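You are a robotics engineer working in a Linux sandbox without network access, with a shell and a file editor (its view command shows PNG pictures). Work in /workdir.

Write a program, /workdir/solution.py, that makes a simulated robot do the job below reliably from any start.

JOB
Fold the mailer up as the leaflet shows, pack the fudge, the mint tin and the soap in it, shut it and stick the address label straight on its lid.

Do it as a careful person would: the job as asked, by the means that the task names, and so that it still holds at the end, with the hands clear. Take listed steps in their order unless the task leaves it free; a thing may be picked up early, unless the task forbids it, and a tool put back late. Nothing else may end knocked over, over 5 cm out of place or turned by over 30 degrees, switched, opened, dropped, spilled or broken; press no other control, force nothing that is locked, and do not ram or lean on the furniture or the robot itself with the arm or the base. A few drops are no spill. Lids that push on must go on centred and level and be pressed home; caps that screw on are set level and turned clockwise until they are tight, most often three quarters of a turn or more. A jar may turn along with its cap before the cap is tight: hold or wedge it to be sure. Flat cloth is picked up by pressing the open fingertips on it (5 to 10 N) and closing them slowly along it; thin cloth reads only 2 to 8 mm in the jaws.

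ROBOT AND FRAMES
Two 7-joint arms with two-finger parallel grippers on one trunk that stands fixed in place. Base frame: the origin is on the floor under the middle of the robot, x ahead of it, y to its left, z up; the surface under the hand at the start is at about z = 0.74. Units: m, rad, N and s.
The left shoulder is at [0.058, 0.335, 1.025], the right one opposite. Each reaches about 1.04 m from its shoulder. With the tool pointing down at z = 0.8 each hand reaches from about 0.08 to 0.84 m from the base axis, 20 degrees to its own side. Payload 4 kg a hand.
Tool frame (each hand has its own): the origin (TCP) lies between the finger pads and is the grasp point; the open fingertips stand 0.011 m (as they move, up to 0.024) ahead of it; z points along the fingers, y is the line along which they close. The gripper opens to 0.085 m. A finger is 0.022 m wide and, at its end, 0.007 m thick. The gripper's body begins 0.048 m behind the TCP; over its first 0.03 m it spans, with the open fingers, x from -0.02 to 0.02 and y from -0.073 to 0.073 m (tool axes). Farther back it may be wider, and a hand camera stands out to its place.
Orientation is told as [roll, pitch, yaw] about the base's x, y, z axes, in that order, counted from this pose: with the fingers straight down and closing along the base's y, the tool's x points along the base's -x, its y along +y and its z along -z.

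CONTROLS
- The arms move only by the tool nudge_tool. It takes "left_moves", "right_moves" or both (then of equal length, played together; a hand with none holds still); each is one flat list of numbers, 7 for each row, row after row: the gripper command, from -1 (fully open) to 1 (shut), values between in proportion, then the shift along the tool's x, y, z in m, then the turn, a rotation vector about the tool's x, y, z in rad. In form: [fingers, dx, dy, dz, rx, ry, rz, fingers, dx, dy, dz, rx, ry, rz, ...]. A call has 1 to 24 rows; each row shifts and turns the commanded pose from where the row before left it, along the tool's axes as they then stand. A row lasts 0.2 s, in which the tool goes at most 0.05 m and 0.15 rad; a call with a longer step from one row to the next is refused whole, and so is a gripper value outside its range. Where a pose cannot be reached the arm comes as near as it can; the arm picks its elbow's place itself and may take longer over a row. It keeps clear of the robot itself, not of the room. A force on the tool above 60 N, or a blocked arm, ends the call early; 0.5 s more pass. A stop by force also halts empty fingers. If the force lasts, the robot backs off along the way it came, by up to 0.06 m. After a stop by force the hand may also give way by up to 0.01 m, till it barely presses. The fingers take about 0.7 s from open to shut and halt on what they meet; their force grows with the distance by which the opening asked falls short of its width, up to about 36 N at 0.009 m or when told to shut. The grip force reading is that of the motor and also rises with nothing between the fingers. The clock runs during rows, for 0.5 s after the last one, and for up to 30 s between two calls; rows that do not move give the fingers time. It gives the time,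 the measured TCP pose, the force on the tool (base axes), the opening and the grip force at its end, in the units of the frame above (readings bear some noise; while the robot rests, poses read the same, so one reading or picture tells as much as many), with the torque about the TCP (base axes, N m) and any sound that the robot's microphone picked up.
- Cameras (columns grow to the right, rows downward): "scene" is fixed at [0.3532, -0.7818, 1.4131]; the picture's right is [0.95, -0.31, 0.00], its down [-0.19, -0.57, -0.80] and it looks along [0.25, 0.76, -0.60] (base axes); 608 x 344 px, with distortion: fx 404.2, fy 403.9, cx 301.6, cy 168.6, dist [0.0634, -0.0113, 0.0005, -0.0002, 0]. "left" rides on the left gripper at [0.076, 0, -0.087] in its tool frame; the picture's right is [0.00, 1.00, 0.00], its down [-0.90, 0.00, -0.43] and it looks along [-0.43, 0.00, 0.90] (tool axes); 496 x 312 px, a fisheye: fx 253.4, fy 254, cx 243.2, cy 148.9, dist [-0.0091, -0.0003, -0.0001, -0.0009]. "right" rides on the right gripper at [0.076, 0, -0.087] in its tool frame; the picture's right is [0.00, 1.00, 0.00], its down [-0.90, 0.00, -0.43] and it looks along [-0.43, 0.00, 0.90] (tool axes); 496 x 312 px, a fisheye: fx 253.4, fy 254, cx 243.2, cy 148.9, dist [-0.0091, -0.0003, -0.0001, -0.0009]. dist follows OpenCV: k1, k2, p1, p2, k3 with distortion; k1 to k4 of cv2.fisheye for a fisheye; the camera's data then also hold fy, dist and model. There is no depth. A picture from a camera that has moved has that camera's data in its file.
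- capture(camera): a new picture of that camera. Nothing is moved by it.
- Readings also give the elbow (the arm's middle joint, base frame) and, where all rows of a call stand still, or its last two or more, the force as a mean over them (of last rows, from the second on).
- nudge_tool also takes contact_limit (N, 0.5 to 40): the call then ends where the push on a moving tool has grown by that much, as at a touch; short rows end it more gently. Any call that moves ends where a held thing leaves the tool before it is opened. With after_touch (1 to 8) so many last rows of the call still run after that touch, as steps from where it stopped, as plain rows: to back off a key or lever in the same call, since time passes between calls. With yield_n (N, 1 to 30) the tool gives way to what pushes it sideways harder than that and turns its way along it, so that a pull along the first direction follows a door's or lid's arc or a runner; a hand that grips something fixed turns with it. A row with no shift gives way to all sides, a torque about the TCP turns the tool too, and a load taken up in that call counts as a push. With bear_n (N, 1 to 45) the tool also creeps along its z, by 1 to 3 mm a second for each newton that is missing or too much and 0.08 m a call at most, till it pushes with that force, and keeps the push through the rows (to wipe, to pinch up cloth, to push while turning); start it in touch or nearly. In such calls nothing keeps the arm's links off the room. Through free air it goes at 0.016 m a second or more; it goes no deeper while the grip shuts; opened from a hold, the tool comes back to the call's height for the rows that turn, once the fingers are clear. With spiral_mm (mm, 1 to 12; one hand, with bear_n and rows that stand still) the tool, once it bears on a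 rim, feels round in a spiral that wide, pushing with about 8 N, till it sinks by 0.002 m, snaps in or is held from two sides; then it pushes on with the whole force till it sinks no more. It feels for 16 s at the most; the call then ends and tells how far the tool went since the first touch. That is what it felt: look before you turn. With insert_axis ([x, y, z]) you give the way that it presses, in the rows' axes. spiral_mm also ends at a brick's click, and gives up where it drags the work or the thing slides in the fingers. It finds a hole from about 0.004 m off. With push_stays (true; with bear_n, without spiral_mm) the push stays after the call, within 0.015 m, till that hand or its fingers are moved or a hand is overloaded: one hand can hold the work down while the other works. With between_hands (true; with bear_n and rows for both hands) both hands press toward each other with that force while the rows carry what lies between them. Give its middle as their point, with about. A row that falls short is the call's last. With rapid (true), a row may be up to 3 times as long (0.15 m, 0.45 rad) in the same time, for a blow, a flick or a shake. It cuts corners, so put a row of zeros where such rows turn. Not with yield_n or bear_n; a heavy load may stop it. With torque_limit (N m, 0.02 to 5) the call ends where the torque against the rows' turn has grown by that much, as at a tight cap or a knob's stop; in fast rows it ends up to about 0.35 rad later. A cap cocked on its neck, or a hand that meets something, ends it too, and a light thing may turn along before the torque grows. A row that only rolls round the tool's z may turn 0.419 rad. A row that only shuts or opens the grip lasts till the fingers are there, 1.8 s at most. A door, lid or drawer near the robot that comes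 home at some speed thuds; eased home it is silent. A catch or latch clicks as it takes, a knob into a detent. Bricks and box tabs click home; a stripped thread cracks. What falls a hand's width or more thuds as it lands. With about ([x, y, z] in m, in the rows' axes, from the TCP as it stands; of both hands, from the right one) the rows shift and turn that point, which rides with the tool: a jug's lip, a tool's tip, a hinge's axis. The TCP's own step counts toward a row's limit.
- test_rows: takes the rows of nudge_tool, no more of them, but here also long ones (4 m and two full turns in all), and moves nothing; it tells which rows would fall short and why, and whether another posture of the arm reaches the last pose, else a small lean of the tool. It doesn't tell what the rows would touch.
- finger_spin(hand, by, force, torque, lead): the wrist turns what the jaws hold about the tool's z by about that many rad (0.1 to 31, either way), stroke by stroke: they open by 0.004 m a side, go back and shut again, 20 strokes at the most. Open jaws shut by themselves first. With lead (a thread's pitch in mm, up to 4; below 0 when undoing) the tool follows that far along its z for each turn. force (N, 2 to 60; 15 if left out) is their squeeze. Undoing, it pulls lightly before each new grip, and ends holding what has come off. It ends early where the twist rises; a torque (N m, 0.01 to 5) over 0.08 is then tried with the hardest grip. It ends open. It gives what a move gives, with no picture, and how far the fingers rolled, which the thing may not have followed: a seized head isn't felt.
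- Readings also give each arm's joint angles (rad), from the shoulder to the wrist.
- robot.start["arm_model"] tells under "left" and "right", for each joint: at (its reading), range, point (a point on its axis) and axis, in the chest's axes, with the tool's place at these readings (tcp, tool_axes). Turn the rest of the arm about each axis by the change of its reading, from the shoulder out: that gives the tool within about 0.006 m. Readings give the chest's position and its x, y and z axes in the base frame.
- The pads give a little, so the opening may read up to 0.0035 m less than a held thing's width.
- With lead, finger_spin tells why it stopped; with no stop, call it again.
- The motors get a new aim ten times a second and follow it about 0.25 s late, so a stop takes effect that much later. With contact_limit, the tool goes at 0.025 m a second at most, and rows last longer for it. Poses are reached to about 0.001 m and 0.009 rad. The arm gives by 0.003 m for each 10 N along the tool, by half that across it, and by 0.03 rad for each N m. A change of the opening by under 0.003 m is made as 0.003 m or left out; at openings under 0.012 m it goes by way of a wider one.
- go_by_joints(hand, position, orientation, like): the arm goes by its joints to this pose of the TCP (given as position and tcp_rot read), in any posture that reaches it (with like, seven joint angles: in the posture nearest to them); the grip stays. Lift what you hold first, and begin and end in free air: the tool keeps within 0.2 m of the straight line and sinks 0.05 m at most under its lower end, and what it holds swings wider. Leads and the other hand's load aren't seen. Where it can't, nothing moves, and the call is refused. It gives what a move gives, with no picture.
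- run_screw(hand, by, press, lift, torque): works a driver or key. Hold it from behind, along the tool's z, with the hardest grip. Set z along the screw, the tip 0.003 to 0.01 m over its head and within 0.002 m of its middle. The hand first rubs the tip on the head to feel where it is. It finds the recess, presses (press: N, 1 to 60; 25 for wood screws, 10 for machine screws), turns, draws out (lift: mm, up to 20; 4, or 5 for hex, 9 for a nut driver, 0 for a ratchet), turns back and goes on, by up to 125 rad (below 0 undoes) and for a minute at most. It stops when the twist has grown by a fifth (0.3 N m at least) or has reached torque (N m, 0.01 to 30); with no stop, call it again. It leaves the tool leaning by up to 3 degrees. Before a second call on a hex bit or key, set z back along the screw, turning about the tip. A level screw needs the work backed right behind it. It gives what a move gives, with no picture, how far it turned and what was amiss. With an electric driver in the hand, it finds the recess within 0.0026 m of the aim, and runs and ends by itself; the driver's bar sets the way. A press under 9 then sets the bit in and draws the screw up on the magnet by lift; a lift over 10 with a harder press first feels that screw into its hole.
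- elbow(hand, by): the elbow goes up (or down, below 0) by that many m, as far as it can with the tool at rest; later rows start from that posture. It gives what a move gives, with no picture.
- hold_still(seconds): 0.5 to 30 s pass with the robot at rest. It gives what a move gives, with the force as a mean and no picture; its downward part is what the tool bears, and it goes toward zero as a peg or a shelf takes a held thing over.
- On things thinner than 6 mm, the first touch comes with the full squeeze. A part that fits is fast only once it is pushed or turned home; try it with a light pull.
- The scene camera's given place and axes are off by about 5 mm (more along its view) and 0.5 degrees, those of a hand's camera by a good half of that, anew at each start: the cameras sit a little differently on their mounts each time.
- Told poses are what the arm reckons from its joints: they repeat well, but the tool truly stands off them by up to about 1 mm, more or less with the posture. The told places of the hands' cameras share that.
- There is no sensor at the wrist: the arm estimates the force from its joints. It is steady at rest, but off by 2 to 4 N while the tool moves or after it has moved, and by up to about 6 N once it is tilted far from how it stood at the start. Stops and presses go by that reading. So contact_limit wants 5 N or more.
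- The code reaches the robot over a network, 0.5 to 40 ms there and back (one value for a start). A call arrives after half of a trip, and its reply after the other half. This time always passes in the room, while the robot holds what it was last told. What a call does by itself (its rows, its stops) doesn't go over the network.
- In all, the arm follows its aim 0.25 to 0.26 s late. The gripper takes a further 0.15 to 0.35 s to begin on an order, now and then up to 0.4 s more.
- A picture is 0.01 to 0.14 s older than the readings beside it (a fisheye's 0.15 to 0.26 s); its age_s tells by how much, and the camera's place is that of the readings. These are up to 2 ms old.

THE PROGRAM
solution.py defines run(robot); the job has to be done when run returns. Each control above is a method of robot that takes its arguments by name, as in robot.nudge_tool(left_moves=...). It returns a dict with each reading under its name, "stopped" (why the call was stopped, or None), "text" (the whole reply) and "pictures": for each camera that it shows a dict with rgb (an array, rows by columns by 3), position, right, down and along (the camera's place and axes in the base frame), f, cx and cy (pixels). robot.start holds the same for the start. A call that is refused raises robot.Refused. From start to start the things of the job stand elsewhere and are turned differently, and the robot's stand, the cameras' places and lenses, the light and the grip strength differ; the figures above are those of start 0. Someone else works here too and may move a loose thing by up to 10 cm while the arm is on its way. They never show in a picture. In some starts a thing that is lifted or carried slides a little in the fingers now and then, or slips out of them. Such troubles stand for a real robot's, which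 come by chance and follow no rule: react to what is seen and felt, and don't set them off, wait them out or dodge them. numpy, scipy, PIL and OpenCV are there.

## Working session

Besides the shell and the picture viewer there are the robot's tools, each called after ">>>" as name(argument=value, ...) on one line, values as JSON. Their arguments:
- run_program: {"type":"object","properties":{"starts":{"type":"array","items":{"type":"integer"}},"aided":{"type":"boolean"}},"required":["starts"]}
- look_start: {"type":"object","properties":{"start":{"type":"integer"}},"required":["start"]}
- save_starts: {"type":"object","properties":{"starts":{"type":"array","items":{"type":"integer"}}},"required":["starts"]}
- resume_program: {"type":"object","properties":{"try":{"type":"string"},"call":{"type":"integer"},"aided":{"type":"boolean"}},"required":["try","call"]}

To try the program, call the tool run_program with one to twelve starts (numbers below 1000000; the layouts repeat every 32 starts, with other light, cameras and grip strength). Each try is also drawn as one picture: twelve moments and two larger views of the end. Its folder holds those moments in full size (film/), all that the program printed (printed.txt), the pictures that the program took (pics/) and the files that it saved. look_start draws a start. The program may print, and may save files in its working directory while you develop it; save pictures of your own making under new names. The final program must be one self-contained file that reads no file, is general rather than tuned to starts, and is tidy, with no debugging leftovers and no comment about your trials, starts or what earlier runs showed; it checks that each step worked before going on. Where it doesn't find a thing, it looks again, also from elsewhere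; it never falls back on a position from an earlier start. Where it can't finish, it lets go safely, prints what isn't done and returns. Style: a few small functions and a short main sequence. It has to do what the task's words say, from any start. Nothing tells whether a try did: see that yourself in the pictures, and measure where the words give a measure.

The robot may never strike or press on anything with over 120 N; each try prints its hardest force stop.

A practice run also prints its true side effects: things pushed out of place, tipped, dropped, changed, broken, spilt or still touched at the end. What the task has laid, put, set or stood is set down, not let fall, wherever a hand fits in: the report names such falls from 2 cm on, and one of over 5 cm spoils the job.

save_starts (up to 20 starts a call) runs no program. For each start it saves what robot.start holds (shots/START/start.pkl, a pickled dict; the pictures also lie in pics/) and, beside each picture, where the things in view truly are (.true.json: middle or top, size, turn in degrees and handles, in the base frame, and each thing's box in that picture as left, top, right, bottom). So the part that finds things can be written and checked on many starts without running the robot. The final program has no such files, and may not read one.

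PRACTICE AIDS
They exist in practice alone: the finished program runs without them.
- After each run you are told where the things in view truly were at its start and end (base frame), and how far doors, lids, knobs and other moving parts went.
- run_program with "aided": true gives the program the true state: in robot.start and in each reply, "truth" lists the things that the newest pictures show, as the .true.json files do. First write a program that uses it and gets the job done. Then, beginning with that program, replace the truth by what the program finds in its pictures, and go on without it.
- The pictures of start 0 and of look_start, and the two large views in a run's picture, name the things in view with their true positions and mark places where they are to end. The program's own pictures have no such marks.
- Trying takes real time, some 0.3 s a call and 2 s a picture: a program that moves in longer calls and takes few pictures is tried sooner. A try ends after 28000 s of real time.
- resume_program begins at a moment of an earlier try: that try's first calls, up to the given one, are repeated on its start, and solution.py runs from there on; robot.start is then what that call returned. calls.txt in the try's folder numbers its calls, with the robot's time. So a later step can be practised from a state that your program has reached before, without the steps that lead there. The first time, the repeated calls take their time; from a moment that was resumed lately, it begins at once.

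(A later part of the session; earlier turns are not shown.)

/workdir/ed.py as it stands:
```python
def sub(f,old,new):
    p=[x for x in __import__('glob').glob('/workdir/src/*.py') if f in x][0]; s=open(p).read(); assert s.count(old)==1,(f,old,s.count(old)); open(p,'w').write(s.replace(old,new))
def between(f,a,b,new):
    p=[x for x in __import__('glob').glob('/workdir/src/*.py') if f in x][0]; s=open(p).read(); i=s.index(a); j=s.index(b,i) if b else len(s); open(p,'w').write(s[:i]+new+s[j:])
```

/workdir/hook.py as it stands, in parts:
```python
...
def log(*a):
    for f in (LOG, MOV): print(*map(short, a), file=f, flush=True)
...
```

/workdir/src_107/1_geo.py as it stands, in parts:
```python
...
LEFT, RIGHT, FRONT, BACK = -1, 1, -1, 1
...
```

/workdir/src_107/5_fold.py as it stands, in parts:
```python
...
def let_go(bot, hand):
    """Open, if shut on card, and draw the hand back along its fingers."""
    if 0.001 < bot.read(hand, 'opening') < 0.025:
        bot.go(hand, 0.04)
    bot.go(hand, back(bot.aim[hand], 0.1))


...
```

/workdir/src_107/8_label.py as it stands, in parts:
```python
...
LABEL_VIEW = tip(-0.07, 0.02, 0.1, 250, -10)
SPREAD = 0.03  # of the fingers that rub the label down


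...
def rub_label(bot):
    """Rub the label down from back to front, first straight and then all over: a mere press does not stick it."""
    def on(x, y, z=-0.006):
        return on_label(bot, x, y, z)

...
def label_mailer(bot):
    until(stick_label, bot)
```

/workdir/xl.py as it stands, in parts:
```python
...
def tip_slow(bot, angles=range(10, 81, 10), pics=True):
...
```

>>> run_program(starts=[400,401,402,403,404,405,406,407,408,409,410,411], aided=true)

```text
start 400: the program ran to its end; ended at 1042 s after 594 calls; force stops 0; side effects: none; picture: runs/108_start400/film.png
truly, at the start (base frame, m): mailer middle [0.58, -0.083, 0.741], turned -9.0 degrees; fudge middle [0.687, 0.426, 0.748], turned -1.0 degrees; mailer inside top [0.581, -0.079, 0.743], turned -9.0 degrees; mint tin middle [0.397, 0.107, 0.748], turned -81.0 degrees; soap middle [0.629, 0.287, 0.748], turned -160.0 degrees; address label middle [0.441, -0.389, 0.816], turned -75.0 degrees; mailer front wall middle [0.565, -0.175, 0.741], turned to 0.0 degrees (shut 90.0, open 0.0); mailer left front ear middle [0.446, -0.154, 0.741], turned to -0.0 degrees (shut 90.0, open 0.0); label feeder middle [0.473, -0.38, 0.777], turned -75.0 degrees; mailer left outer wall middle [0.449, -0.062, 0.741], turned to -0.0 degrees (shut 90.0, open 0.0); mailer left lid wing middle [0.498, 0.118, 0.741], turned to 0.0 degrees (shut 90.0, open 0.0); mailer left wall top middle [0.411, -0.056, 0.741], turned to -0.0 degrees (shut 90.0, open 0.0); mailer right front ear middle [0.685, -0.193, 0.741], turned to -0.0 degrees (shut 90.0, open 0.0); mailer tuck flap middle [0.623, 0.188, 0.741], turned to -0.0 degrees (shut 90.0, open 0.0); mailer left inner wall middle [0.375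, -0.05, 0.741], turned to -0.0 degrees (shut 90.0, open 0.0); mailer lid middle [0.609, 0.1, 0.741], turned to -0.0 degrees (shut 90.0, open 0.0)
truly, at the end (base frame, m): address label middle [0.533, 0.003, 0.81], turned -91.0 degrees
truly, parts that move: mailer front wall turns from 90 (shut) to 0 (open) degrees: 0 at the start, 0 to 143.1 on the way, 89.4 at the end; mailer left front ear turns from 90 (shut) to 0 (open) degrees: -0 at the start, -16.9 to 155.8 on the way, 89.5 at the end; mailer left outer wall turns from 90 (shut) to 0 (open) degrees: -0 at the start, -0 to 90.5 on the way, 89.6 at the end; mailer left lid wing turns from 90 (shut) to 0 (open) degrees: 0 at the start, 0 to 159.5 on the way, 89.2 at the end; mailer left wall top turns from 90 (shut) to 0 (open) degrees: -0 at the start, -0 to 94 on the way, 89.6 at the end; mailer right front ear turns from 90 (shut) to 0 (open) degrees: -0 at the start, -1.1 to 155.9 on the way, 89.6 at the end; mailer tuck flap turns from 90 (shut) to 0 (open) degrees: -0 at the start, -0.1 to 128.4 on the way, 88.2 at the end; mailer left inner wall turns from 90 (shut) to 0 (open) degrees: -0 at the start, -0 to 154.4 on the way, 89.8 at the end

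start 401: the program ran to its end; ended at 1045 s after 597 calls; force stops 0; side effects: none; picture: runs/108_start401/film.png
truly, at the start (base frame, m): mailer middle [0.527, 0.079, 0.741], turned -103.0 degrees; fudge middle [0.626, 0.457, 0.748], turned -88.0 degrees; mailer inside top [0.531, 0.078, 0.743], turned -103.0 degrees; mint tin middle [0.707, 0.326, 0.748], turned 136.0 degrees; soap middle [0.455, 0.33, 0.748], turned 109.0 degrees; address label middle [0.519, -0.302, 0.816], turned -127.0 degrees; mailer left inner wall middle [0.573, 0.282, 0.741], turned to 0.0 degrees (shut 90.0, open 0.0); mailer left wall top middle [0.565, 0.246, 0.741], turned to 0.0 degrees (shut 90.0, open 0.0); mailer left front ear middle [0.464, 0.218, 0.741], turned to -0.0 degrees (shut 90.0, open 0.0); mailer right wall top middle [0.489, -0.087, 0.741], turned to 0.0 degrees (shut 90.0, open 0.0); mailer right inner wall middle [0.481, -0.124, 0.741], turned to 0.0 degrees (shut 90.0, open 0.0); mailer right outer wall middle [0.498, -0.051, 0.741], turned to -0.0 degrees (shut 90.0, open 0.0); mailer right front ear middle [0.411, -0.019, 0.741], turned to -0.0 degrees (shut 90.0, open 0.0); mailer left outer wall middle [0.557, 0.209, 0.741], turned to -0.0 degrees (shut 90.0, open 0.0); mailer right back ear middle [0.59, -0.06, 0.741], turned to 0.0 degrees (shut 90.0, open 0.0); mailer front wall middle [0.436, 0.1, 0.741], turned to 0.0 degrees (shut 90.0, open 0.0)
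truly, at the end (base frame, m): address label middle [0.535, 0.005, 0.81], turned -91.0 degrees
truly, parts that move: mailer left inner wall turns from 90 (shut) to 0 (open) degrees: 0 at the start, 0 to 154.5 on the way, 93.9 at the end; mailer left wall top turns from 90 (shut) to 0 (open) degrees: 0 at the start, 0 to 90.6 on the way, 85.5 at the end; mailer left front ear turns from 90 (shut) to 0 (open) degrees: -0 at the start, -17.8 to 157.9 on the way, 89.6 at the end; mailer right wall top turns from 90 (shut) to 0 (open) degrees: 0 at the start, 0 to 94 on the way, 90.5 at the end; mailer right inner wall turns from 90 (shut) to 0 (open) degrees: 0 at the start, 0 to 154.5 on the way, 88.9 at the end; mailer right outer wall turns from 90 (shut) to 0 (open) degrees: -0 at the start, -0 to 90.5 on the way, 89.6 at the end; mailer right front ear turns from 90 (shut) to 0 (open) degrees: -0 at the start, -5.8 to 155.3 on the way, 89.5 at the end; mailer left outer wall turns from 90 (shut) to 0 (open) degrees: -0 at the start, -0 to 90.5 on the way, 89.6 at the end

start 402: the program ran to its end; ended at 1084 s after 608 calls; force stops 0; side effects: none; picture: runs/108_start402/film.png
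truly, at the start (base frame, m): mailer middle [0.634, 0.065, 0.741], turned 140.0 degrees; fudge middle [0.733, 0.349, 0.748], turned 84.0 degrees; mailer inside top [0.631, 0.062, 0.743], turned 140.0 degrees; mint tin middle [0.508, 0.338, 0.748], turned -108.0 degrees; soap middle [0.456, 0.428, 0.748], turned 169.0 degrees; address label middle [0.518, -0.36, 0.816], turned -90.0 degrees; mailer right front ear middle [0.599, 0.213, 0.741], turned to -0.0 degrees (shut 90.0, open 0.0); mailer right lid wing middle [0.429, -0.007, 0.741], turned to 0.0 degrees (shut 90.0, open 0.0); mailer right inner wall middle [0.473, 0.197, 0.741], turned to 0.0 degrees (shut 90.0, open 0.0); mailer right wall top middle [0.502, 0.174, 0.741], turned to 0.0 degrees (shut 90.0, open 0.0); mailer right outer wall middle [0.531, 0.149, 0.741], turned to -0.0 degrees (shut 90.0, open 0.0); mailer tuck flap middle [0.46, -0.146, 0.741], turned to -0.0 degrees (shut 90.0, open 0.0); mailer right back ear middle [0.482, 0.071, 0.741], turned to 0.0 degrees (shut 90.0, open 0.0); mailer lid middle [0.516, -0.078, 0.741], turned to -0.0 degrees (shut 90.0, open 0.0); mailer back wall middle [0.574, -0.007, 0.741], turned to -0.0 degrees (shut 90.0, open 0.0); mailer front wall middle [0.693, 0.137, 0.741], turned to 0.0 degrees (shut 90.0, open 0.0)
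truly, at the end (base frame, m): address label middle [0.533, 0.004, 0.81], turned -93.0 degrees
truly, parts that move: mailer right front ear turns from 90 (shut) to 0 (open) degrees: -0 at the start, -6 to 158.6 on the way, 89.5 at the end; mailer right lid wing turns from 90 (shut) to 0 (open) degrees: 0 at the start, 0 to 159.5 on the way, 94 at the end; mailer right inner wall turns from 90 (shut) to 0 (open) degrees: 0 at the start, 0 to 154.5 on the way, 89.1 at the end; mailer right wall top turns from 90 (shut) to 0 (open) degrees: 0 at the start, 0 to 94 on the way, 90.3 at the end; mailer right outer wall turns from 90 (shut) to 0 (open) degrees: -0 at the start, -0 to 90.5 on the way, 89.6 at the end; mailer tuck flap turns from 90 (shut) to 0 (open) degrees: -0 at the start, -0.1 to 127.9 on the way, 88.3 at the end; mailer right back ear turns from 90 (shut) to 0 (open) degrees: 0 at the start, -4.8 to 152.6 on the way, 89.5 at the end; mailer lid turns from 90 (shut) to 0 (open) degrees: -0 at the start, -3.2 to 91.5 on the way, 91.3 at the end

start 403: the program ran to its end; ended at 1063 s after 586 calls; force stops 0; side effects: none; picture: runs/108_start403/film.png
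truly, at the start (base frame, m): mailer middle [0.55, -0.092, 0.741], turned -77.0 degrees; fudge middle [0.61, 0.241, 0.748], turned -161.0 degrees; mailer inside top [0.554, -0.091, 0.743], turned -77.0 degrees; mint tin middle [0.574, 0.365, 0.748], turned 138.0 degrees; soap middle [0.728, 0.177, 0.748], turned 177.0 degrees; address label middle [0.718, -0.457, 0.816], turned -52.0 degrees; mailer left inner wall middle [0.504, 0.111, 0.741], turned to 0.0 degrees (shut 90.0, open 0.0); mailer right front ear middle [0.488, -0.231, 0.741], turned to -0.0 degrees (shut 90.0, open 0.0); mailer front wall middle [0.46, -0.113, 0.741], turned to 0.0 degrees (shut 90.0, open 0.0); mailer left wall top middle [0.512, 0.075, 0.741], turned to 0.0 degrees (shut 90.0, open 0.0); mailer right outer wall middle [0.58, -0.222, 0.741], turned to -0.0 degrees (shut 90.0, open 0.0); mailer left outer wall middle [0.521, 0.038, 0.741], turned to -0.0 degrees (shut 90.0, open 0.0); mailer right wall top middle [0.589, -0.258, 0.741], turned to 0.0 degrees (shut 90.0, open 0.0); mailer left front ear middle [0.434, 0.006, 0.741], turned to -0.0 degrees (shut 90.0, open 0.0); mailer right inner wall middle [0.597, -0.295, 0.741], turned to 0.0 degrees (shut 90.0, open 0.0); mailer left back ear middle [0.613, 0.047, 0.741], turned to 0.0 degrees (shut 90.0, open 0.0)
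truly, at the end (base frame, m): address label middle [0.535, -0.004, 0.81], turned -91.0 degrees
truly, parts that move: mailer left inner wall turns from 90 (shut) to 0 (open) degrees: 0 at the start, 0 to 154.5 on the way, 89.9 at the end; mailer right front ear turns from 90 (shut) to 0 (open) degrees: -0 at the start, -4.8 to 156.8 on the way, 89.5 at the end; mailer front wall turns from 90 (shut) to 0 (open) degrees: 0 at the start, 0 to 143.7 on the way, 89.4 at the end; mailer left wall top turns from 90 (shut) to 0 (open) degrees: 0 at the start, 0 to 94 on the way, 89.6 at the end; mailer right outer wall turns from 90 (shut) to 0 (open) degrees: -0 at the start, -0 to 90.5 on the way, 89.6 at the end; mailer left outer wall turns from 90 (shut) to 0 (open) degrees: -0 at the start, -0 to 90.5 on the way, 89.6 at the end; mailer right wall top turns from 90 (shut) to 0 (open) degrees: 0 at the start, 0 to 94 on the way, 90.8 at the end; mailer left front ear turns from 90 (shut) to 0 (open) degrees: -0 at the start, -16.8 to 158.5 on the way, 89.6 at the end

start 404: the program ran to its end; ended at 1032 s after 580 calls; force stops 0; side effects: none; picture: runs/108_start404/film.png
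truly, at the start (base frame, m): mailer middle [0.602, 0.019, 0.741], turned -127.0 degrees; fudge middle [0.805, 0.319, 0.748], turned -144.0 degrees; mailer inside top [0.605, 0.017, 0.743], turned -127.0 degrees; mint tin middle [0.631, 0.282, 0.748], turned 61.0 degrees; soap middle [0.536, 0.377, 0.748], turned 87.0 degrees; address label middle [0.609, -0.344, 0.816], turned -88.0 degrees; mailer right inner wall middle [0.477, -0.147, 0.741], turned to 0.0 degrees (shut 90.0, open 0.0); mailer right wall top middle [0.5, -0.117, 0.741], turned to 0.0 degrees (shut 90.0, open 0.0); mailer left front ear middle [0.601, 0.172, 0.741], turned to -0.0 degrees (shut 90.0, open 0.0); mailer right outer wall middle [0.522, -0.087, 0.741], turned to -0.0 degrees (shut 90.0, open 0.0); mailer right back ear middle [0.603, -0.133, 0.741], turned to 0.0 degrees (shut 90.0, open 0.0); mailer right front ear middle [0.456, -0.022, 0.741], turned to -0.0 degrees (shut 90.0, open 0.0); label feeder middle [0.642, -0.343, 0.777], turned -88.0 degrees; mailer right lid wing middle [0.683, -0.182, 0.741], turned to 0.0 degrees (shut 90.0, open 0.0); mailer left inner wall middle [0.727, 0.186, 0.741], turned to 0.0 degrees (shut 90.0, open 0.0); mailer left wall top middle [0.705, 0.156, 0.741], turned to 0.0 degrees (shut 90.0, open 0.0)
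truly, at the end (base frame, m): address label middle [0.53, 0.002, 0.81], turned -92.0 degrees
truly, parts that move: mailer right inner wall turns from 90 (shut) to 0 (open) degrees: 0 at the start, 0 to 154.6 on the way, 88.9 at the end; mailer right wall top turns from 90 (shut) to 0 (open) degrees: 0 at the start, 0 to 94 on the way, 90.5 at the end; mailer left front ear turns from 90 (shut) to 0 (open) degrees: -0 at the start, -16.2 to 158.2 on the way, 89.5 at the end; mailer right outer wall turns from 90 (shut) to 0 (open) degrees: -0 at the start, -0 to 90.5 on the way, 89.6 at the end; mailer right back ear turns from 90 (shut) to 0 (open) degrees: 0 at the start, -4.7 to 150.1 on the way, 89.5 at the end; mailer right front ear turns from 90 (shut) to 0 (open) degrees: -0 at the start, -1.6 to 157 on the way, 89.5 at the end; mailer right lid wing turns from 90 (shut) to 0 (open) degrees: 0 at the start, 0 to 155.6 on the way, 91.9 at the end; mailer left inner wall turns from 90 (shut) to 0 (open) degrees: 0 at the start, 0 to 154.5 on the way, 89.7 at the end

start 405: the program ran to its end; ended at 1051 s after 602 calls; force stops 0; side effects: none; picture: runs/108_start405/film.png
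truly, at the start (base frame, m): mailer middle [0.505, -0.048, 0.741], turned -54.0 degrees; fudge middle [0.374, 0.287, 0.748], turned 60.0 degrees; mailer inside top [0.509, -0.045, 0.743], turned -54.0 degrees; mint tin middle [0.698, 0.299, 0.748], turned -178.0 degrees; soap middle [0.53, 0.321, 0.748], turned -82.0 degrees; address label middle [0.548, -0.394, 0.816], turned -113.0 degrees; mailer right front ear middle [0.503, -0.2, 0.741], turned to -0.0 degrees (shut 90.0, open 0.0); mailer right outer wall middle [0.584, -0.155, 0.741], turned to -0.0 degrees (shut 90.0, open 0.0); mailer right wall top middle [0.607, -0.185, 0.741], turned to 0.0 degrees (shut 90.0, open 0.0); mailer front wall middle [0.43, -0.103, 0.741], turned to 0.0 degrees (shut 90.0, open 0.0); mailer right inner wall middle [0.629, -0.215, 0.741], turned to 0.0 degrees (shut 90.0, open 0.0); mailer right back ear middle [0.651, -0.091, 0.741], turned to 0.0 degrees (shut 90.0, open 0.0); mailer left lid wing middle [0.588, 0.153, 0.741], turned to 0.0 degrees (shut 90.0, open 0.0); label feeder middle [0.579, -0.407, 0.777], turned -113.0 degrees; mailer back wall middle [0.581, 0.008, 0.741], turned to -0.0 degrees (shut 90.0, open 0.0); mailer left back ear middle [0.508, 0.105, 0.741], turned to 0.0 degrees (shut 90.0, open 0.0)
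truly, at the end (base frame, m): address label middle [0.534, 0.001, 0.81], turned -89.0 degrees
truly, parts that move: mailer right front ear turns from 90 (shut) to 0 (open) degrees: -0 at the start, -1.1 to 156 on the way, 89.5 at the end; mailer right outer wall turns from 90 (shut) to 0 (open) degrees: -0 at the start, -0 to 90.5 on the way, 89.6 at the end; mailer right wall top turns from 90 (shut) to 0 (open) degrees: 0 at the start, 0 to 94 on the way, 90.7 at the end; mailer front wall turns from 90 (shut) to 0 (open) degrees: 0 at the start, 0 to 143.2 on the way, 89.4 at the end; mailer right inner wall turns from 90 (shut) to 0 (open) degrees: 0 at the start, -0.1 to 154.5 on the way, 88.8 at the end; mailer right back ear turns from 90 (shut) to 0 (open) degrees: 0 at the start, -0.9 to 150.6 on the way, 89.5 at the end; mailer left lid wing turns from 90 (shut) to 0 (open) degrees: 0 at the start, 0 to 161.6 on the way, 89.2 at the end; mailer back wall turns from 90 (shut) to 0 (open) degrees: -0 at the start, -0.1 to 143 on the way, 90.8 at the end

start 406: the program ran to its end; ended at 1035 s after 575 calls; force stops 0; side effects: none; picture: runs/108_start406/film.png
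truly, at the start (base frame, m): mailer middle [0.519, -0.096, 0.741], turned -101.0 degrees; fudge middle [0.762, 0.332, 0.748], turned 163.0 degrees; mailer inside top [0.523, -0.097, 0.743], turned -101.0 degrees; mint tin middle [0.61, 0.315, 0.748], turned 33.0 degrees; soap middle [0.802, 0.153, 0.748], turned 66.0 degrees; address label middle [0.694, -0.358, 0.816], turned -111.0 degrees; mailer left inner wall middle [0.56, 0.108, 0.741], turned to 0.0 degrees (shut 90.0, open 0.0); mailer right front ear middle [0.405, -0.197, 0.741], turned to -0.0 degrees (shut 90.0, open 0.0); mailer right outer wall middle [0.493, -0.227, 0.741], turned to -0.0 degrees (shut 90.0, open 0.0); mailer left wall top middle [0.553, 0.071, 0.741], turned to 0.0 degrees (shut 90.0, open 0.0); mailer front wall middle [0.428, -0.078, 0.741], turned to 0.0 degrees (shut 90.0, open 0.0); mailer right wall top middle [0.486, -0.264, 0.741], turned to 0.0 degrees (shut 90.0, open 0.0); mailer left front ear middle [0.453, 0.041, 0.741], turned to -0.0 degrees (shut 90.0, open 0.0); mailer right inner wall middle [0.478, -0.3, 0.741], turned to 0.0 degrees (shut 90.0, open 0.0); mailer left outer wall middle [0.545, 0.034, 0.741], turned to -0.0 degrees (shut 90.0, open 0.0); mailer right back ear middle [0.586, -0.233, 0.741], turned to 0.0 degrees (shut 90.0, open 0.0)
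truly, at the end (base frame, m): address label middle [0.534, 0.002, 0.81], turned -90.0 degrees
truly, parts that move: mailer left inner wall turns from 90 (shut) to 0 (open) degrees: 0 at the start, -0.1 to 154.4 on the way, 89.9 at the end; mailer right front ear turns from 90 (shut) to 0 (open) degrees: -0 at the start, -4.6 to 158 on the way, 89.6 at the end; mailer right outer wall turns from 90 (shut) to 0 (open) degrees: -0 at the start, -0 to 90.5 on the way, 89.6 at the end; mailer left wall top turns from 90 (shut) to 0 (open) degrees: 0 at the start, 0 to 94 on the way, 89.5 at the end; mailer front wall turns from 90 (shut) to 0 (open) degrees: 0 at the start, 0 to 143.7 on the way, 89.4 at the end; mailer right wall top turns from 90 (shut) to 0 (open) degrees: 0 at the start, 0 to 94 on the way, 90.7 at the end; mailer left front ear turns from 90 (shut) to 0 (open) degrees: -0 at the start, -18.1 to 157.5 on the way, 89.5 at the end; mailer right inner wall turns from 90 (shut) to 0 (open) degrees: 0 at the start, -0.2 to 154.5 on the way, 88.7 at the end

start 407: the program ran to its end; ended at 1131 s after 656 calls; force stops 0; side effects: none; picture: runs/108_start407/film.png
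truly, at the start (base frame, m): mailer middle [0.607, -0.022, 0.741], turned 56.0 degrees; fudge middle [0.747, 0.353, 0.748], turned -156.0 degrees; mailer inside top [0.603, -0.019, 0.743], turned 56.0 degrees; mint tin middle [0.533, 0.402, 0.748], turned -68.0 degrees; soap middle [0.448, 0.457, 0.748], turned -89.0 degrees; address label middle [0.523, -0.341, 0.816], turned -119.0 degrees; mailer left back ear middle [0.462, -0.071, 0.741], turned to 0.0 degrees (shut 90.0, open 0.0); mailer left wall top middle [0.511, -0.163, 0.741], turned to 0.0 degrees (shut 90.0, open 0.0); mailer left outer wall middle [0.532, -0.132, 0.741], turned to -0.0 degrees (shut 90.0, open 0.0); mailer left inner wall middle [0.49, -0.194, 0.741], turned to 0.0 degrees (shut 90.0, open 0.0); mailer left lid wing middle [0.39, -0.011, 0.741], turned to 0.0 degrees (shut 90.0, open 0.0); mailer right lid wing middle [0.516, 0.176, 0.741], turned to 0.0 degrees (shut 90.0, open 0.0); mailer back wall middle [0.529, 0.031, 0.741], turned to -0.0 degrees (shut 90.0, open 0.0); mailer tuck flap middle [0.38, 0.132, 0.741], turned to -0.0 degrees (shut 90.0, open 0.0); mailer left front ear middle [0.615, -0.174, 0.741], turned to -0.0 degrees (shut 90.0, open 0.0); mailer lid middle [0.453, 0.082, 0.741], turned to -0.0 degrees (shut 90.0, open 0.0)
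truly, at the end (base frame, m): address label middle [0.534, 0.002, 0.81], turned -91.0 degrees
truly, parts that move: mailer left back ear turns from 90 (shut) to 0 (open) degrees: 0 at the start, -17.7 to 152.8 on the way, 89.5 at the end; mailer left wall top turns from 90 (shut) to 0 (open) degrees: 0 at the start, 0 to 94 on the way, 89.5 at the end; mailer left outer wall turns from 90 (shut) to 0 (open) degrees: -0 at the start, -0 to 90.5 on the way, 89.6 at the end; mailer left inner wall turns from 90 (shut) to 0 (open) degrees: 0 at the start, 0 to 154.4 on the way, 89.9 at the end; mailer left lid wing turns from 90 (shut) to 0 (open) degrees: 0 at the start, 0 to 161.8 on the way, 89.2 at the end; mailer right lid wing turns from 90 (shut) to 0 (open) degrees: 0 at the start, 0 to 157.4 on the way, 92.7 at the end; mailer back wall turns from 90 (shut) to 0 (open) degrees: -0 at the start, -0 to 143.7 on the way, 90.8 at the end; mailer tuck flap turns from 90 (shut) to 0 (open) degrees: -0 at the start, -0 to 126.9 on the way, 88.2 at the end

start 408: the program ran to its end; ended at 1105 s after 618 calls; force stops 0; side effects: none; picture: runs/108_start408/film.png
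truly, at the start (base frame, m): mailer middle [0.644, 0.153, 0.741], turned 153.0 degrees; fudge middle [0.644, 0.436, 0.748], turned 161.0 degrees; mailer inside top [0.642, 0.149, 0.743], turned 153.0 degrees; mint tin middle [0.411, 0.462, 0.748], turned 83.0 degrees; soap middle [0.47, 0.358, 0.748], turned 134.0 degrees; address label middle [0.429, -0.294, 0.816], turned -115.0 degrees; mailer right lid wing middle [0.459, 0.04, 0.741], turned to 0.0 degrees (shut 90.0, open 0.0); mailer right front ear middle [0.579, 0.29, 0.741], turned to -0.0 degrees (shut 90.0, open 0.0); mailer right inner wall middle [0.459, 0.248, 0.741], turned to 0.0 degrees (shut 90.0, open 0.0); mailer right wall top middle [0.492, 0.231, 0.741], turned to 0.0 degrees (shut 90.0, open 0.0); mailer right outer wall middle [0.526, 0.214, 0.741], turned to -0.0 degrees (shut 90.0, open 0.0); mailer tuck flap middle [0.519, -0.09, 0.741], turned to -0.0 degrees (shut 90.0, open 0.0); mailer right back ear middle [0.494, 0.127, 0.741], turned to 0.0 degrees (shut 90.0, open 0.0); mailer lid middle [0.559, -0.012, 0.741], turned to -0.0 degrees (shut 90.0, open 0.0); mailer back wall middle [0.601, 0.07, 0.741], turned to -0.0 degrees (shut 90.0, open 0.0); mailer front wall middle [0.687, 0.236, 0.741], turned to 0.0 degrees (shut 90.0, open 0.0)
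truly, at the end (base frame, m): address label middle [0.533, 0.005, 0.81], turned -91.0 degrees
truly, parts that move: mailer right lid wing turns from 90 (shut) to 0 (open) degrees: 0 at the start, 0 to 156.6 on the way, 92.1 at the end; mailer right front ear turns from 90 (shut) to 0 (open) degrees: -0 at the start, -3.7 to 156.6 on the way, 89.5 at the end; mailer right inner wall turns from 90 (shut) to 0 (open) degrees: 0 at the start, -0.1 to 154.7 on the way, 89 at the end; mailer right wall top turns from 90 (shut) to 0 (open) degrees: 0 at the start, 0 to 94 on the way, 90.4 at the end; mailer right outer wall turns from 90 (shut) to 0 (open) degrees: -0 at the start, -0 to 90.5 on the way, 89.6 at the end; mailer tuck flap turns from 90 (shut) to 0 (open) degrees: -0 at the start, -0 to 127.3 on the way, 88.2 at the end; mailer right back ear turns from 90 (shut) to 0 (open) degrees: 0 at the start, -5.6 to 152.4 on the way, 89.5 at the end; mailer lid turns from 90 (shut) to 0 (open) degrees: -0 at the start, -3.1 to 91.5 on the way, 91.4 at the end

start 409: the program ran to its end; ended at 1052 s after 588 calls; force stops 0; side effects: none; picture: runs/108_start409/film.png
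truly, at the start (base frame, m): mailer middle [0.53, 0.167, 0.741], turned -140.0 degrees; fudge middle [0.514, 0.49, 0.748], turned -5.0 degrees; mailer inside top [0.532, 0.164, 0.743], turned -140.0 degrees; mint tin middle [0.672, 0.433, 0.748], turned -62.0 degrees; soap middle [0.423, 0.365, 0.748], turned -6.0 degrees; address label middle [0.577, -0.295, 0.816], turned -80.0 degrees; mailer right inner wall middle [0.37, 0.033, 0.741], turned to 0.0 degrees (shut 90.0, open 0.0); mailer right wall top middle [0.399, 0.057, 0.741], turned to -0.0 degrees (shut 90.0, open 0.0); mailer right outer wall middle [0.428, 0.081, 0.741], turned to -0.0 degrees (shut 90.0, open 0.0); mailer right back ear middle [0.496, 0.018, 0.741], turned to 0.0 degrees (shut 90.0, open 0.0); mailer right front ear middle [0.377, 0.159, 0.741], turned to -0.0 degrees (shut 90.0, open 0.0); mailer right lid wing middle [0.563, -0.048, 0.741], turned to 0.0 degrees (shut 90.0, open 0.0); mailer back wall middle [0.59, 0.095, 0.741], turned to -0.0 degrees (shut 90.0, open 0.0); mailer front wall middle [0.469, 0.238, 0.741], turned to 0.0 degrees (shut 90.0, open 0.0); mailer left front ear middle [0.563, 0.315, 0.741], turned to -0.0 degrees (shut 90.0, open 0.0); mailer lid middle [0.649, 0.025, 0.741], turned to -0.0 degrees (shut 90.0, open 0.0)
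truly, at the end (base frame, m): address label middle [0.529, -0.001, 0.81], turned -92.0 degrees
truly, parts that move: mailer right inner wall turns from 90 (shut) to 0 (open) degrees: 0 at the start, 0 to 154.6 on the way, 88.4 at the end; mailer right wall top turns from 90 (shut) to 0 (open) degrees: -0 at the start, -0 to 94 on the way, 91 at the end; mailer right outer wall turns from 90 (shut) to 0 (open) degrees: -0 at the start, -0 to 90.5 on the way, 89.6 at the end; mailer right back ear turns from 90 (shut) to 0 (open) degrees: 0 at the start, -6.3 to 152.6 on the way, 89.5 at the end; mailer right front ear turns from 90 (shut) to 0 (open) degrees: -0 at the start, -6 to 155.2 on the way, 89.5 at the end; mailer right lid wing turns from 90 (shut) to 0 (open) degrees: 0 at the start, 0 to 156.7 on the way, 92 at the end; mailer back wall turns from 90 (shut) to 0 (open) degrees: -0 at the start, -0 to 144 on the way, 90.8 at the end; mailer front wall turns from 90 (shut) to 0 (open) degrees: 0 at the start, 0 to 144.1 on the way, 89.4 at the end

start 410: the program ran to its end; ended at 1058 s after 600 calls; force stops 0; side effects: none; picture: runs/108_start410/film.png
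truly, at the start (base frame, m): mailer middle [0.606, -0.095, 0.741], turned 7.0 degrees; fudge middle [0.677, 0.324, 0.748], turned 30.0 degrees; mailer inside top [0.605, -0.091, 0.743], turned 7.0 degrees; mint tin middle [0.521, 0.367, 0.748], turned -12.0 degrees; soap middle [0.447, 0.269, 0.748], turned -15.0 degrees; address label middle [0.592, -0.445, 0.816], turned -63.0 degrees; mailer tuck flap middle [0.572, 0.176, 0.741], turned to -0.0 degrees (shut 90.0, open 0.0); mailer left wall top middle [0.436, -0.116, 0.741], turned to 0.0 degrees (shut 90.0, open 0.0); mailer left outer wall middle [0.474, -0.112, 0.741], turned to -0.0 degrees (shut 90.0, open 0.0); mailer left inner wall middle [0.399, -0.121, 0.741], turned to 0.0 degrees (shut 90.0, open 0.0); mailer left lid wing middle [0.471, 0.075, 0.741], turned to 0.0 degrees (shut 90.0, open 0.0); mailer left back ear middle [0.474, -0.019, 0.741], turned to 0.0 degrees (shut 90.0, open 0.0); mailer left front ear middle [0.497, -0.202, 0.741], turned to -0.0 degrees (shut 90.0, open 0.0); mailer lid middle [0.583, 0.089, 0.741], turned to -0.0 degrees (shut 90.0, open 0.0); mailer back wall middle [0.594, -0.002, 0.741], turned to -0.0 degrees (shut 90.0, open 0.0); mailer front wall middle [0.617, -0.188, 0.741], turned to 0.0 degrees (shut 90.0, open 0.0)
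truly, at the end (base frame, m): address label middle [0.532, -0.001, 0.81], turned -92.0 degrees
truly, parts that move: mailer tuck flap turns from 90 (shut) to 0 (open) degrees: -0 at the start, -0 to 127.6 on the way, 88.2 at the end; mailer left wall top turns from 90 (shut) to 0 (open) degrees: 0 at the start, 0 to 94.1 on the way, 89.7 at the end; mailer left outer wall turns from 90 (shut) to 0 (open) degrees: -0 at the start, -0 to 90.5 on the way, 89.6 at the end; mailer left inner wall turns from 90 (shut) to 0 (open) degrees: 0 at the start, 0 to 154.3 on the way, 89.7 at the end; mailer left lid wing turns from 90 (shut) to 0 (open) degrees: 0 at the start, 0 to 161.5 on the way, 89.2 at the end; mailer left back ear turns from 90 (shut) to 0 (open) degrees: 0 at the start, -17.3 to 153.8 on the way, 89.5 at the end; mailer left front ear turns from 90 (shut) to 0 (open) degrees: -0 at the start, -16.2 to 155.5 on the way, 89.6 at the end; mailer lid turns from 90 (shut) to 0 (open) degrees: -0 at the start, -3.2 to 91.5 on the way, 91.4 at the end

start 411: the program ran to its end; ended at 1007 s after 552 calls; force stops 1, the hardest at 75 N; side effects: none; picture: runs/108_start411/film.png
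truly, at the start (base frame, m): mailer middle [0.471, 0.101, 0.741], turned -88.0 degrees; fudge middle [0.661, 0.299, 0.748], turned -17.0 degrees; mailer inside top [0.475, 0.101, 0.743], turned -88.0 degrees; mint tin middle [0.513, 0.459, 0.748], turned -68.0 degrees; soap middle [0.376, 0.459, 0.748], turned -82.0 degrees; address label middle [0.487, -0.3, 0.816], turned -119.0 degrees; mailer right front ear middle [0.383, -0.024, 0.741], turned to -0.0 degrees (shut 90.0, open 0.0); mailer right outer wall middle [0.475, -0.032, 0.741], turned to -0.0 degrees (shut 90.0, open 0.0); mailer right wall top middle [0.477, -0.07, 0.741], turned to 0.0 degrees (shut 90.0, open 0.0); mailer right inner wall middle [0.478, -0.107, 0.741], turned to 0.0 degrees (shut 90.0, open 0.0); mailer front wall middle [0.378, 0.097, 0.741], turned to 0.0 degrees (shut 90.0, open 0.0); mailer right back ear middle [0.567, -0.018, 0.741], turned to 0.0 degrees (shut 90.0, open 0.0); mailer left inner wall middle [0.464, 0.309, 0.741], turned to 0.0 degrees (shut 90.0, open 0.0); mailer left wall top middle [0.465, 0.271, 0.741], turned to 0.0 degrees (shut 90.0, open 0.0); mailer left outer wall middle [0.466, 0.233, 0.741], turned to -0.0 degrees (shut 90.0, open 0.0); mailer left front ear middle [0.375, 0.219, 0.741], turned to -0.0 degrees (shut 90.0, open 0.0)
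truly, at the end (base frame, m): address label middle [0.531, 0.002, 0.81], turned -91.0 degrees
truly, parts that move: mailer right front ear turns from 90 (shut) to 0 (open) degrees: -0 at the start, -4.7 to 157.5 on the way, 89.7 at the end; mailer right outer wall turns from 90 (shut) to 0 (open) degrees: -0 at the start, -0 to 90.5 on the way, 89.6 at the end; mailer right wall top turns from 90 (shut) to 0 (open) degrees: 0 at the start, 0 to 94 on the way, 90.5 at the end; mailer right inner wall turns from 90 (shut) to 0 (open) degrees: 0 at the start, -0.1 to 154.6 on the way, 88.9 at the end; mailer front wall turns from 90 (shut) to 0 (open) degrees: 0 at the start, 0 to 143.6 on the way, 89.4 at the end; mailer right back ear turns from 90 (shut) to 0 (open) degrees: 0 at the start, -5.3 to 152.2 on the way, 89.5 at the end; mailer left inner wall turns from 90 (shut) to 0 (open) degrees: 0 at the start, 0 to 154.6 on the way, 89.7 at the end; mailer left wall top turns from 90 (shut) to 0 (open) degrees: 0 at the start, 0 to 94 on the way, 89.7 at the end
Stopped: stopped in row 13 (right hand): the force on the tool passed its limit at 75 N (the readings are from after the stop); the commanded pose is now the measured one. Not done: tip test
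```

```bash
cd /workdir; for d in runs/108_*; do echo $d; grep -h -E "^TILT (before|after)|rubbed|^65|^50" $d/log.txt | sed -e 's/ w[0-9]* / /g' -e 's/, \[0.80., 0.81.\]//' | cut -c1-190; done; tail -25 runs/108_start411/moves.txt | cut -c1-260
```

```text
runs/108_start400
   rubbed l [ 1.7 -3.6 -0.7] F[-8.3, -1.4, 10.6] r [79.4 -5.6 -2.2] F[-2.6, -0.7, 22.9] [([0.532, 0.003, 0.81], -91.0, 2)] [([0.535, 0.024, 0.808], 91.5)]
   rubbed l [ 1.7 -3.5 -0.8] F[-6.8, -0.9, 10.6] r [79.4 -5.5 -2.2] F[-2.5, -0.6, 22.8] [([0.532, 0.003, 0.81], -91.0, 2)] [([0.535, 0.024, 0.808], 91.5)]
TILT before [([0.532, 0.003, 0.81], -91.0, 2)] [([0.535, 0.024, 0.808], 91.5)]
50 [('mailer', [0.56, 0.024, 0.787], 49, [0.741, 0.833]), ('address label', [0.611, 0.002, 0.833], 47, [0.796, 0.87])]
65 [('mailer', [0.573, 0.023, 0.795], 65, [0.741, 0.849]), ('address label', [0.634, 0.001, 0.826], 63, [0.781, 0.871])]
TILT after [([0.533, 0.003, 0.81], -91.0, 2)] []
runs/108_start401
   rubbed l [ 1.5 -2.3 -1.7] F[-4.6, 0.3, 8.5] r [80.5 -5.3 -3.4] F[-2.3, -2.8, 21.0] [([0.534, 0.005, 0.81], -91.0, 2)] [([0.534, 0.023, 0.808], 91.5)]
   rubbed l [ 1.7 -2.6 -1.6] F[-5.1, 3.1, 8.6] r [80.4 -5.4 -3.6] F[-1.7, -2.6, 21.1] [([0.534, 0.005, 0.81], -91.0, 2)] [([0.534, 0.023, 0.808], 91.5)]
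TILT before [([0.534, 0.005, 0.81], -91.0, 2)] [([0.534, 0.023, 0.808], 91.5)]
50 [('mailer', [0.561, 0.023, 0.787], 50, [0.741, 0.833]), ('address label', [0.614, 0.004, 0.831], 48, [0.793, 0.868])]
65 [('mailer', [0.574, 0.023, 0.794], 65, [0.74, 0.849]), ('address label', [0.636, 0.004, 0.823], 63, [0.779, 0.868])]
TILT after [([0.535, 0.005, 0.81], -91.0, 2)] []
runs/108_start402
   rubbed l [ 1.7 -2.4 -1.4] F[-4.1, 0.2, 7.4] r [79.1 -5.5 -1. ] F[-5.4, -1.9, 22.9] [([0.532, 0.003, 0.81], -93.0, 2)] [([0.536, 0.022, 0.808], 91.5)]
   rubbed l [ 1.9 -2.1 -1.5] F[-5.6, 1.5, 8.3] r [79.1 -5.4 -1. ] F[-5.4, -2.1, 22.8] [([0.533, 0.003, 0.81], -93.0, 2)] [([0.537, 0.022, 0.808], 91.5)]
TILT before [([0.533, 0.003, 0.81], -93.0, 2)] [([0.537, 0.022, 0.808], 91.5)]
50 [('mailer', [0.562, 0.022, 0.786], 50, [0.74, 0.832]), ('address label', [0.612, 0.001, 0.832], 48, [0.795, 0.869])]
65 [('mailer', [0.575, 0.021, 0.794], 65, [0.74, 0.848]), ('address label', [0.635, 0.0, 0.826], 63, [0.781, 0.87])]
TILT after [([0.533, 0.004, 0.81], -93.0, 2)] []
runs/108_start403
   rubbed l [ 2.  -2.9 -1.3] F[-7.3, -0.4, 8.4] r [77.6 -5.3 -1.7] F[-3.9, -0.7, 19.7] [([0.533, 0.0, 0.81], -90.0, 2)] [([0.533, 0.021, 0.808], 91.5)]
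   rubbed l [ 2.5 -2.8 -1.4] F[-7.3, -1.3, 7.2] r [77.9 -5.4 -1.8] F[-3.0, 0.3, 19.0] [([0.531, -0.003, 0.81], -90.0, 2)] [([0.534, 0.021, 0.808], 91.5)]
TILT before [([0.531, -0.003, 0.81], -90.0, 2)] [([0.534, 0.021, 0.808], 91.5)]
50 [('mailer', [0.558, 0.02, 0.78], 42, [0.74, 0.821]), ('address label', [0.602, -0.004, 0.833], 40, [0.801, 0.865])]
65 [('mailer', [0.569, 0.02, 0.79], 57, [0.74, 0.84]), ('address label', [0.625, -0.004, 0.829], 55, [0.788, 0.87])]
TILT after [([0.535, -0.004, 0.81], -91.0, 2)] []
runs/108_start404
   rubbed l [ 2.1 -2.6 -1.4] F[-8.1, -0.2, 7.6] r [81.6 -5.2 -3.8] F[-1.8, -3.1, 21.5] [([0.53, 0.003, 0.81], -91.0, 2)] [([0.533, 0.024, 0.808], 91.5)]
   rubbed l [ 1.9 -2.6 -1. ] F[-8.0, 1.7, 10.3] r [81.5 -5.2 -3.8] F[-1.5, -2.5, 21.1] [([0.53, 0.004, 0.81], -91.0, 2)] [([0.534, 0.024, 0.808], 91.5)]
TILT before [([0.53, 0.004, 0.81], -91.0, 2)] [([0.534, 0.024, 0.808], 91.5)]
50 [('mailer', [0.559, 0.023, 0.786], 49, [0.74, 0.832]), ('address label', [0.609, 0.001, 0.833], 46, [0.796, 0.869])]
65 [('mailer', [0.572, 0.022, 0.794], 64, [0.74, 0.848]), ('address label', [0.631, 0.0, 0.827], 62, [0.782, 0.871])]
TILT after [([0.53, 0.002, 0.81], -92.0, 2)] []
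runs/108_start405
   rubbed l [ 1.9 -2.4 -0.8] F[-5.3, -0.4, 7.7] r [80.1 -4.2 -3.2] F[1.2, -1.7, 23.1] [([0.533, 0.002, 0.81], -90.0, 2)] [([0.536, 0.023, 0.808], 91.5)]
   rubbed l [ 2.1 -2.5 -1.1] F[-5.7, -1.5, 8.4] r [80.1 -4.2 -3.3] F[1.3, -1.7, 23.0] [([0.533, 0.002, 0.81], -90.0, 2)] [([0.536, 0.023, 0.808], 91.5)]
TILT before [([0.533, 0.002, 0.81], -90.0, 2)] [([0.536, 0.023, 0.808], 91.5)]
50 [('mailer', [0.564, 0.022, 0.786], 50, [0.74, 0.832]), ('address label', [0.615, 0.001, 0.831], 48, [0.794, 0.869])]
65 [('mailer', [0.576, 0.022, 0.794], 65, [0.74, 0.849]), ('address label', [0.638, 0.001, 0.825], 63, [0.779, 0.87])]
TILT after [([0.534, 0.001, 0.81], -89.0, 2)] []
runs/108_start406
   rubbed l [ 2.1 -2.  -1.1] F[-5.3, -1.8, 7.8] r [79.6 -5.3 -2.5] F[-4.0, -2.6, 19.3] [([0.535, 0.003, 0.81], -90.0, 2)] [([0.535, 0.023, 0.808], 91.5)]
   rubbed l [ 2.3 -2.3 -1.2] F[-5.4, -1.1, 7.6] r [79.6 -5.2 -2.5] F[-4.0, -2.4, 19.4] [([0.534, 0.003, 0.81], -90.0, 2)] [([0.535, 0.023, 0.808], 91.5)]
TILT before [([0.534, 0.003, 0.81], -90.0, 2)] [([0.535, 0.023, 0.808], 91.5)]
50 [('mailer', [0.562, 0.023, 0.786], 50, [0.74, 0.832]), ('address label', [0.614, 0.002, 0.831], 48, [0.794, 0.868])]
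65 [('mailer', [0.575, 0.023, 0.794], 65, [0.74, 0.848]), ('address label', [0.636, 0.002, 0.824], 63, [0.779, 0.869])]
TILT after [([0.534, 0.002, 0.81], -90.0, 2)] []
runs/108_start407
   rubbed l [ 2.  -2.4 -1.2] F[-4.6, -0.2, 7.5] r [78.6 -6.2 -2.6] F[-0.3, -0.3, 18.0] [([0.532, 0.004, 0.81], -91.0, 2)] [([0.535, 0.024, 0.808], 91.5)]
   rubbed l [ 2.5 -2.2 -1.3] F[-4.8, -0.4, 7.7] r [78.7 -6.2 -2.7] F[-0.2, -0.5, 17.7] [([0.532, 0.004, 0.81], -91.0, 2)] [([0.536, 0.024, 0.808], 91.5)]
TILT before [([0.532, 0.004, 0.81], -91.0, 2)] [([0.536, 0.024, 0.808], 91.5)]
50 [('mailer', [0.561, 0.022, 0.787], 50, [0.74, 0.833]), ('address label', [0.612, 0.002, 0.833], 47, [0.796, 0.87])]
65 [('mailer', [0.574, 0.023, 0.794], 65, [0.74, 0.849]), ('address label', [0.635, 0.002, 0.826], 62, [0.781, 0.871])]
TILT after [([0.534, 0.002, 0.81], -91.0, 2)] []
runs/108_start408
   rubbed l [ 2.3 -3.7 -1.2] F[-7.9, -1.5, 8.8] r [78.9 -6.  -2.2] F[-4.8, -2.0, 21.7] [([0.534, 0.004, 0.81], -91.0, 2)] [([0.535, 0.023, 0.808], 91.5)]
   rubbed l [ 2.4 -3.4 -1.2] F[-7.6, -1.5, 9.5] r [79.  -6.  -2.2] F[-4.8, -2.0, 21.5] [([0.534, 0.004, 0.81], -91.0, 2)] [([0.535, 0.023, 0.808], 91.5)]
TILT before [([0.534, 0.004, 0.81], -91.0, 2)] [([0.535, 0.023, 0.808], 91.5)]
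50 [('mailer', [0.561, 0.022, 0.785], 47, [0.74, 0.83]), ('address label', [0.611, 0.001, 0.832], 45, [0.796, 0.868])]
65 [('mailer', [0.575, 0.022, 0.793], 62, [0.74, 0.847]), ('address label', [0.635, 0.001, 0.825], 60, [0.782, 0.869])]
TILT after [([0.533, 0.005, 0.81], -91.0, 2)] []
runs/108_start409
   rubbed l [ 1.4 -2.5 -1.3] F[-4.8, 0.3, 8.5] r [79.4 -5.9 -2.6] F[-0.1, -2.8, 17.6] [([0.528, -0.001, 0.81], -92.0, 2)] [([0.534, 0.021, 0.808], 91.5)]
   rubbed l [ 1.2 -2.2 -1. ] F[-4.9, -0.3, 8.1] r [79.4 -5.7 -2.6] F[0.0, -2.9, 17.6] [([0.528, -0.001, 0.81], -92.0, 2)] [([0.534, 0.021, 0.808], 91.5)]
TILT before [([0.528, -0.001, 0.81], -92.0, 2)] [([0.534, 0.021, 0.808], 91.5)]
50 [('mailer', [0.559, 0.021, 0.786], 50, [0.74, 0.832]), ('address label', [0.607, -0.003, 0.834], 48, [0.797, 0.871])]
65 [('mailer', [0.572, 0.02, 0.794], 65, [0.74, 0.848]), ('address label', [0.631, -0.004, 0.828], 63, [0.783, 0.872])]
TILT after [([0.529, -0.001, 0.81], -92.0, 2)] []
runs/108_start410
   rubbed l [ 1.8 -2.9 -0.9] F[-5.9, 0.5, 10.0] r [78.6 -6.2 -2.6] F[-4.1, -2.3, 20.6] [([0.536, 0.0, 0.81], -91.0, 2)] [([0.536, 0.022, 0.808], 91.5)]
   rubbed l [ 2.2 -1.9 -1.1] F[-6.3, -0.1, 8.7] r [78.6 -6.1 -2.7] F[-4.1, -2.2, 20.6] [([0.531, 0.001, 0.81], -92.0, 2)] [([0.536, 0.022, 0.808], 91.5)]
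TILT before [([0.531, 0.001, 0.81], -92.0, 2)] [([0.536, 0.022, 0.808], 91.5)]
50 [('mailer', [0.561, 0.02, 0.786], 50, [0.74, 0.832]), ('address label', [0.611, -0.002, 0.833], 48, [0.796, 0.871])]
65 [('mailer', [0.574, 0.02, 0.794], 65, [0.74, 0.849]), ('address label', [0.634, -0.002, 0.827], 63, [0.781, 0.872])]
TILT after [([0.532, -0.001, 0.81], -92.0, 2)] []
runs/108_start411
   rubbed l [ 1.9 -2.  -1.3] F[-2.2, 1.8, 5.2] r [79.  -6.2 -2.2] F[-1.3, -0.8, 21.7] [([0.532, 0.002, 0.81], -92.0, 2)] [([0.534, 0.023, 0.808], 91.5)]
   rubbed l [ 2.  -2.2 -1.5] F[-3.7, 1.9, 4.6] r [79.1 -6.  -2.2] F[-1.3, -0.9, 21.7] [([0.531, 0.002, 0.81], -91.0, 2)] [([0.534, 0.023, 0.808], 91.5)]
TILT before [([0.531, 0.002, 0.81], -91.0, 2)] [([0.534, 0.023, 0.808], 91.5)]
== stick_label() call 542 t983
== label_mailer call 542 t983
TILT before [([0.531, 0.002, 0.81], -91.0, 2, [0.808, 0.812])] [([0.534, 0.023, 0.808], 91.5)]
TILT creases Rfe=90 Ro=90 Rt=90 Ri=89 F=89 Rbe=90 B=91 Lfe=90 Lo=90 Rw=93 Li=90 Lt=90 Lbe=90 Lw=89 Lid=92 T=88
543 tip_slow:1287<tip_test:1299 t984 l:e-0,0,0 F2,0,-1 w85 g0 J0.2,0.6,-0.3,1.3,0.0,1.2,-1.7
544 park:473<tip_slow:1287 t989 l:e0,-0,1 F1,1,0 w85 g0 J-0.7,0.5,-1.2,1.8,0.6,0.8,1.4 r:e0,1,-0 F1,1,0 w60 g0 J-0.4,0.3,-1.0,1.8,0.6,0.9,0.8
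545 park:473<tip_slow:1287 t992 l:e-0,0,-0 F2,-0,-1 w85 g0 J-0.9,1.0,-1.6,1.5,0.6,1.3,2.5 r:e-0,1,0 F2,1,0 w60 g0 J-0.8,1.0,-1.6,1.5,0.6,1.3,2.5
546 tip_slow:1288<tip_test:1299 t996 l:e-0,0,3 F3,0,-2 w50 g0 J-1.0,1.7,-1.2,2.0,0.6,0.2,2.2 r:e5,-5,23 F4,-1,1 w50 g0 J-0.8,1.4,-1.1,2.1,0.5,-0.2,2.0
   >> 546 tip_slow:1288 stops so far: 1, the hardest at 75 N
   >> 546 tip_slow:1288 stopped in row 13 (right hand): the force on the tool passed its limit at 75 N (the readings are from after the stop); the commanded pose is now the measured one
FAILED run:1254 tip_test:1299 tip_slow:1288 move:437 play:426 stopped in row 13 (right hand): the force on the tool passed its limit at 75 N (the readings are from after the stop); the commanded pose is now the measured one
547 let_go:729<withdraw:1243 t998 l:e0,-1,1 F3,0,0 w50 g0 J-1.3,1.7,-1.3,2.0,0.5,0.5,2.2
   >> 547 let_go:729 stops so far: 1, the hardest at 75 N
548 withdraw:1244<run:1260 t999 l:e-0,0,0 F1,-0,1 w50 g0 J-1.4,1.7,-1.4,1.8,0.5,0.8,2.3
   >> 548 withdraw:1244 stops so far: 1, the hardest at 75 N
549 withdraw:1245<run:1260 t1002 l:e-0,1,-0 F2,-2,-2 w50 g0 J-0.9,0.5,-1.8,1.2,0.6,1.9,2.5
   >> 549 withdraw:1245 stops so far: 1, the hardest at 75 N
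550 let_go:729<withdraw:1243 t1004 r:e-1,-1,0 F3,-0,2 w50 g0 J-1.1,1.4,-1.2,2.2,0.6,0.1,2.0
   >> 550 let_go:729 stops so far: 1, the hardest at 75 N
551 withdraw:1244<run:1260 t1005 r:e-0,-0,-0 F3,3,5 w50 g0 J-1.4,1.6,-1.3,2.0,0.6,0.5,2.1
   >> 551 withdraw:1244 stops so far: 1, the hardest at 75 N
552 withdraw:1245<run:1260 t1007 r:e-2,-7,-1 F2,1,-0 w50 g0 J-0.8,0.5,-1.7,1.2,0.6,1.9,2.4
   >> 552 withdraw:1245 stops so far: 1, the hardest at 75 N
== end call 552 t1007
real 1674
```

```bash
cd /workdir && python3 - <<'E'
from ed import *
sub('8_','''SPREAD = 0.03  # of the fingers that rub the label down
''','''SPREAD, RUB_DEPTH = 0.03, 0.0075  # of the fingers that rub the label down: the arm gives by that, at about 12 N
''')
sub('8_','z=-0.006):','z=-RUB_DEPTH):')
E
cat > x1.py <<'E'
RUB_DEPTH = 0.003
def STEPS():
    def lab(bot):
        try: label_mailer(bot)
        except Failed as e: log('failed', e); let_go(bot, RIGHT)
    def tip_test(bot): tip_slow(bot, [20, 35, 50, 65], False)
    return [lab, tip_test]
E
./mk2 resume=084_start313:516 xl.py x1.py
```

```text
1372 lines
```

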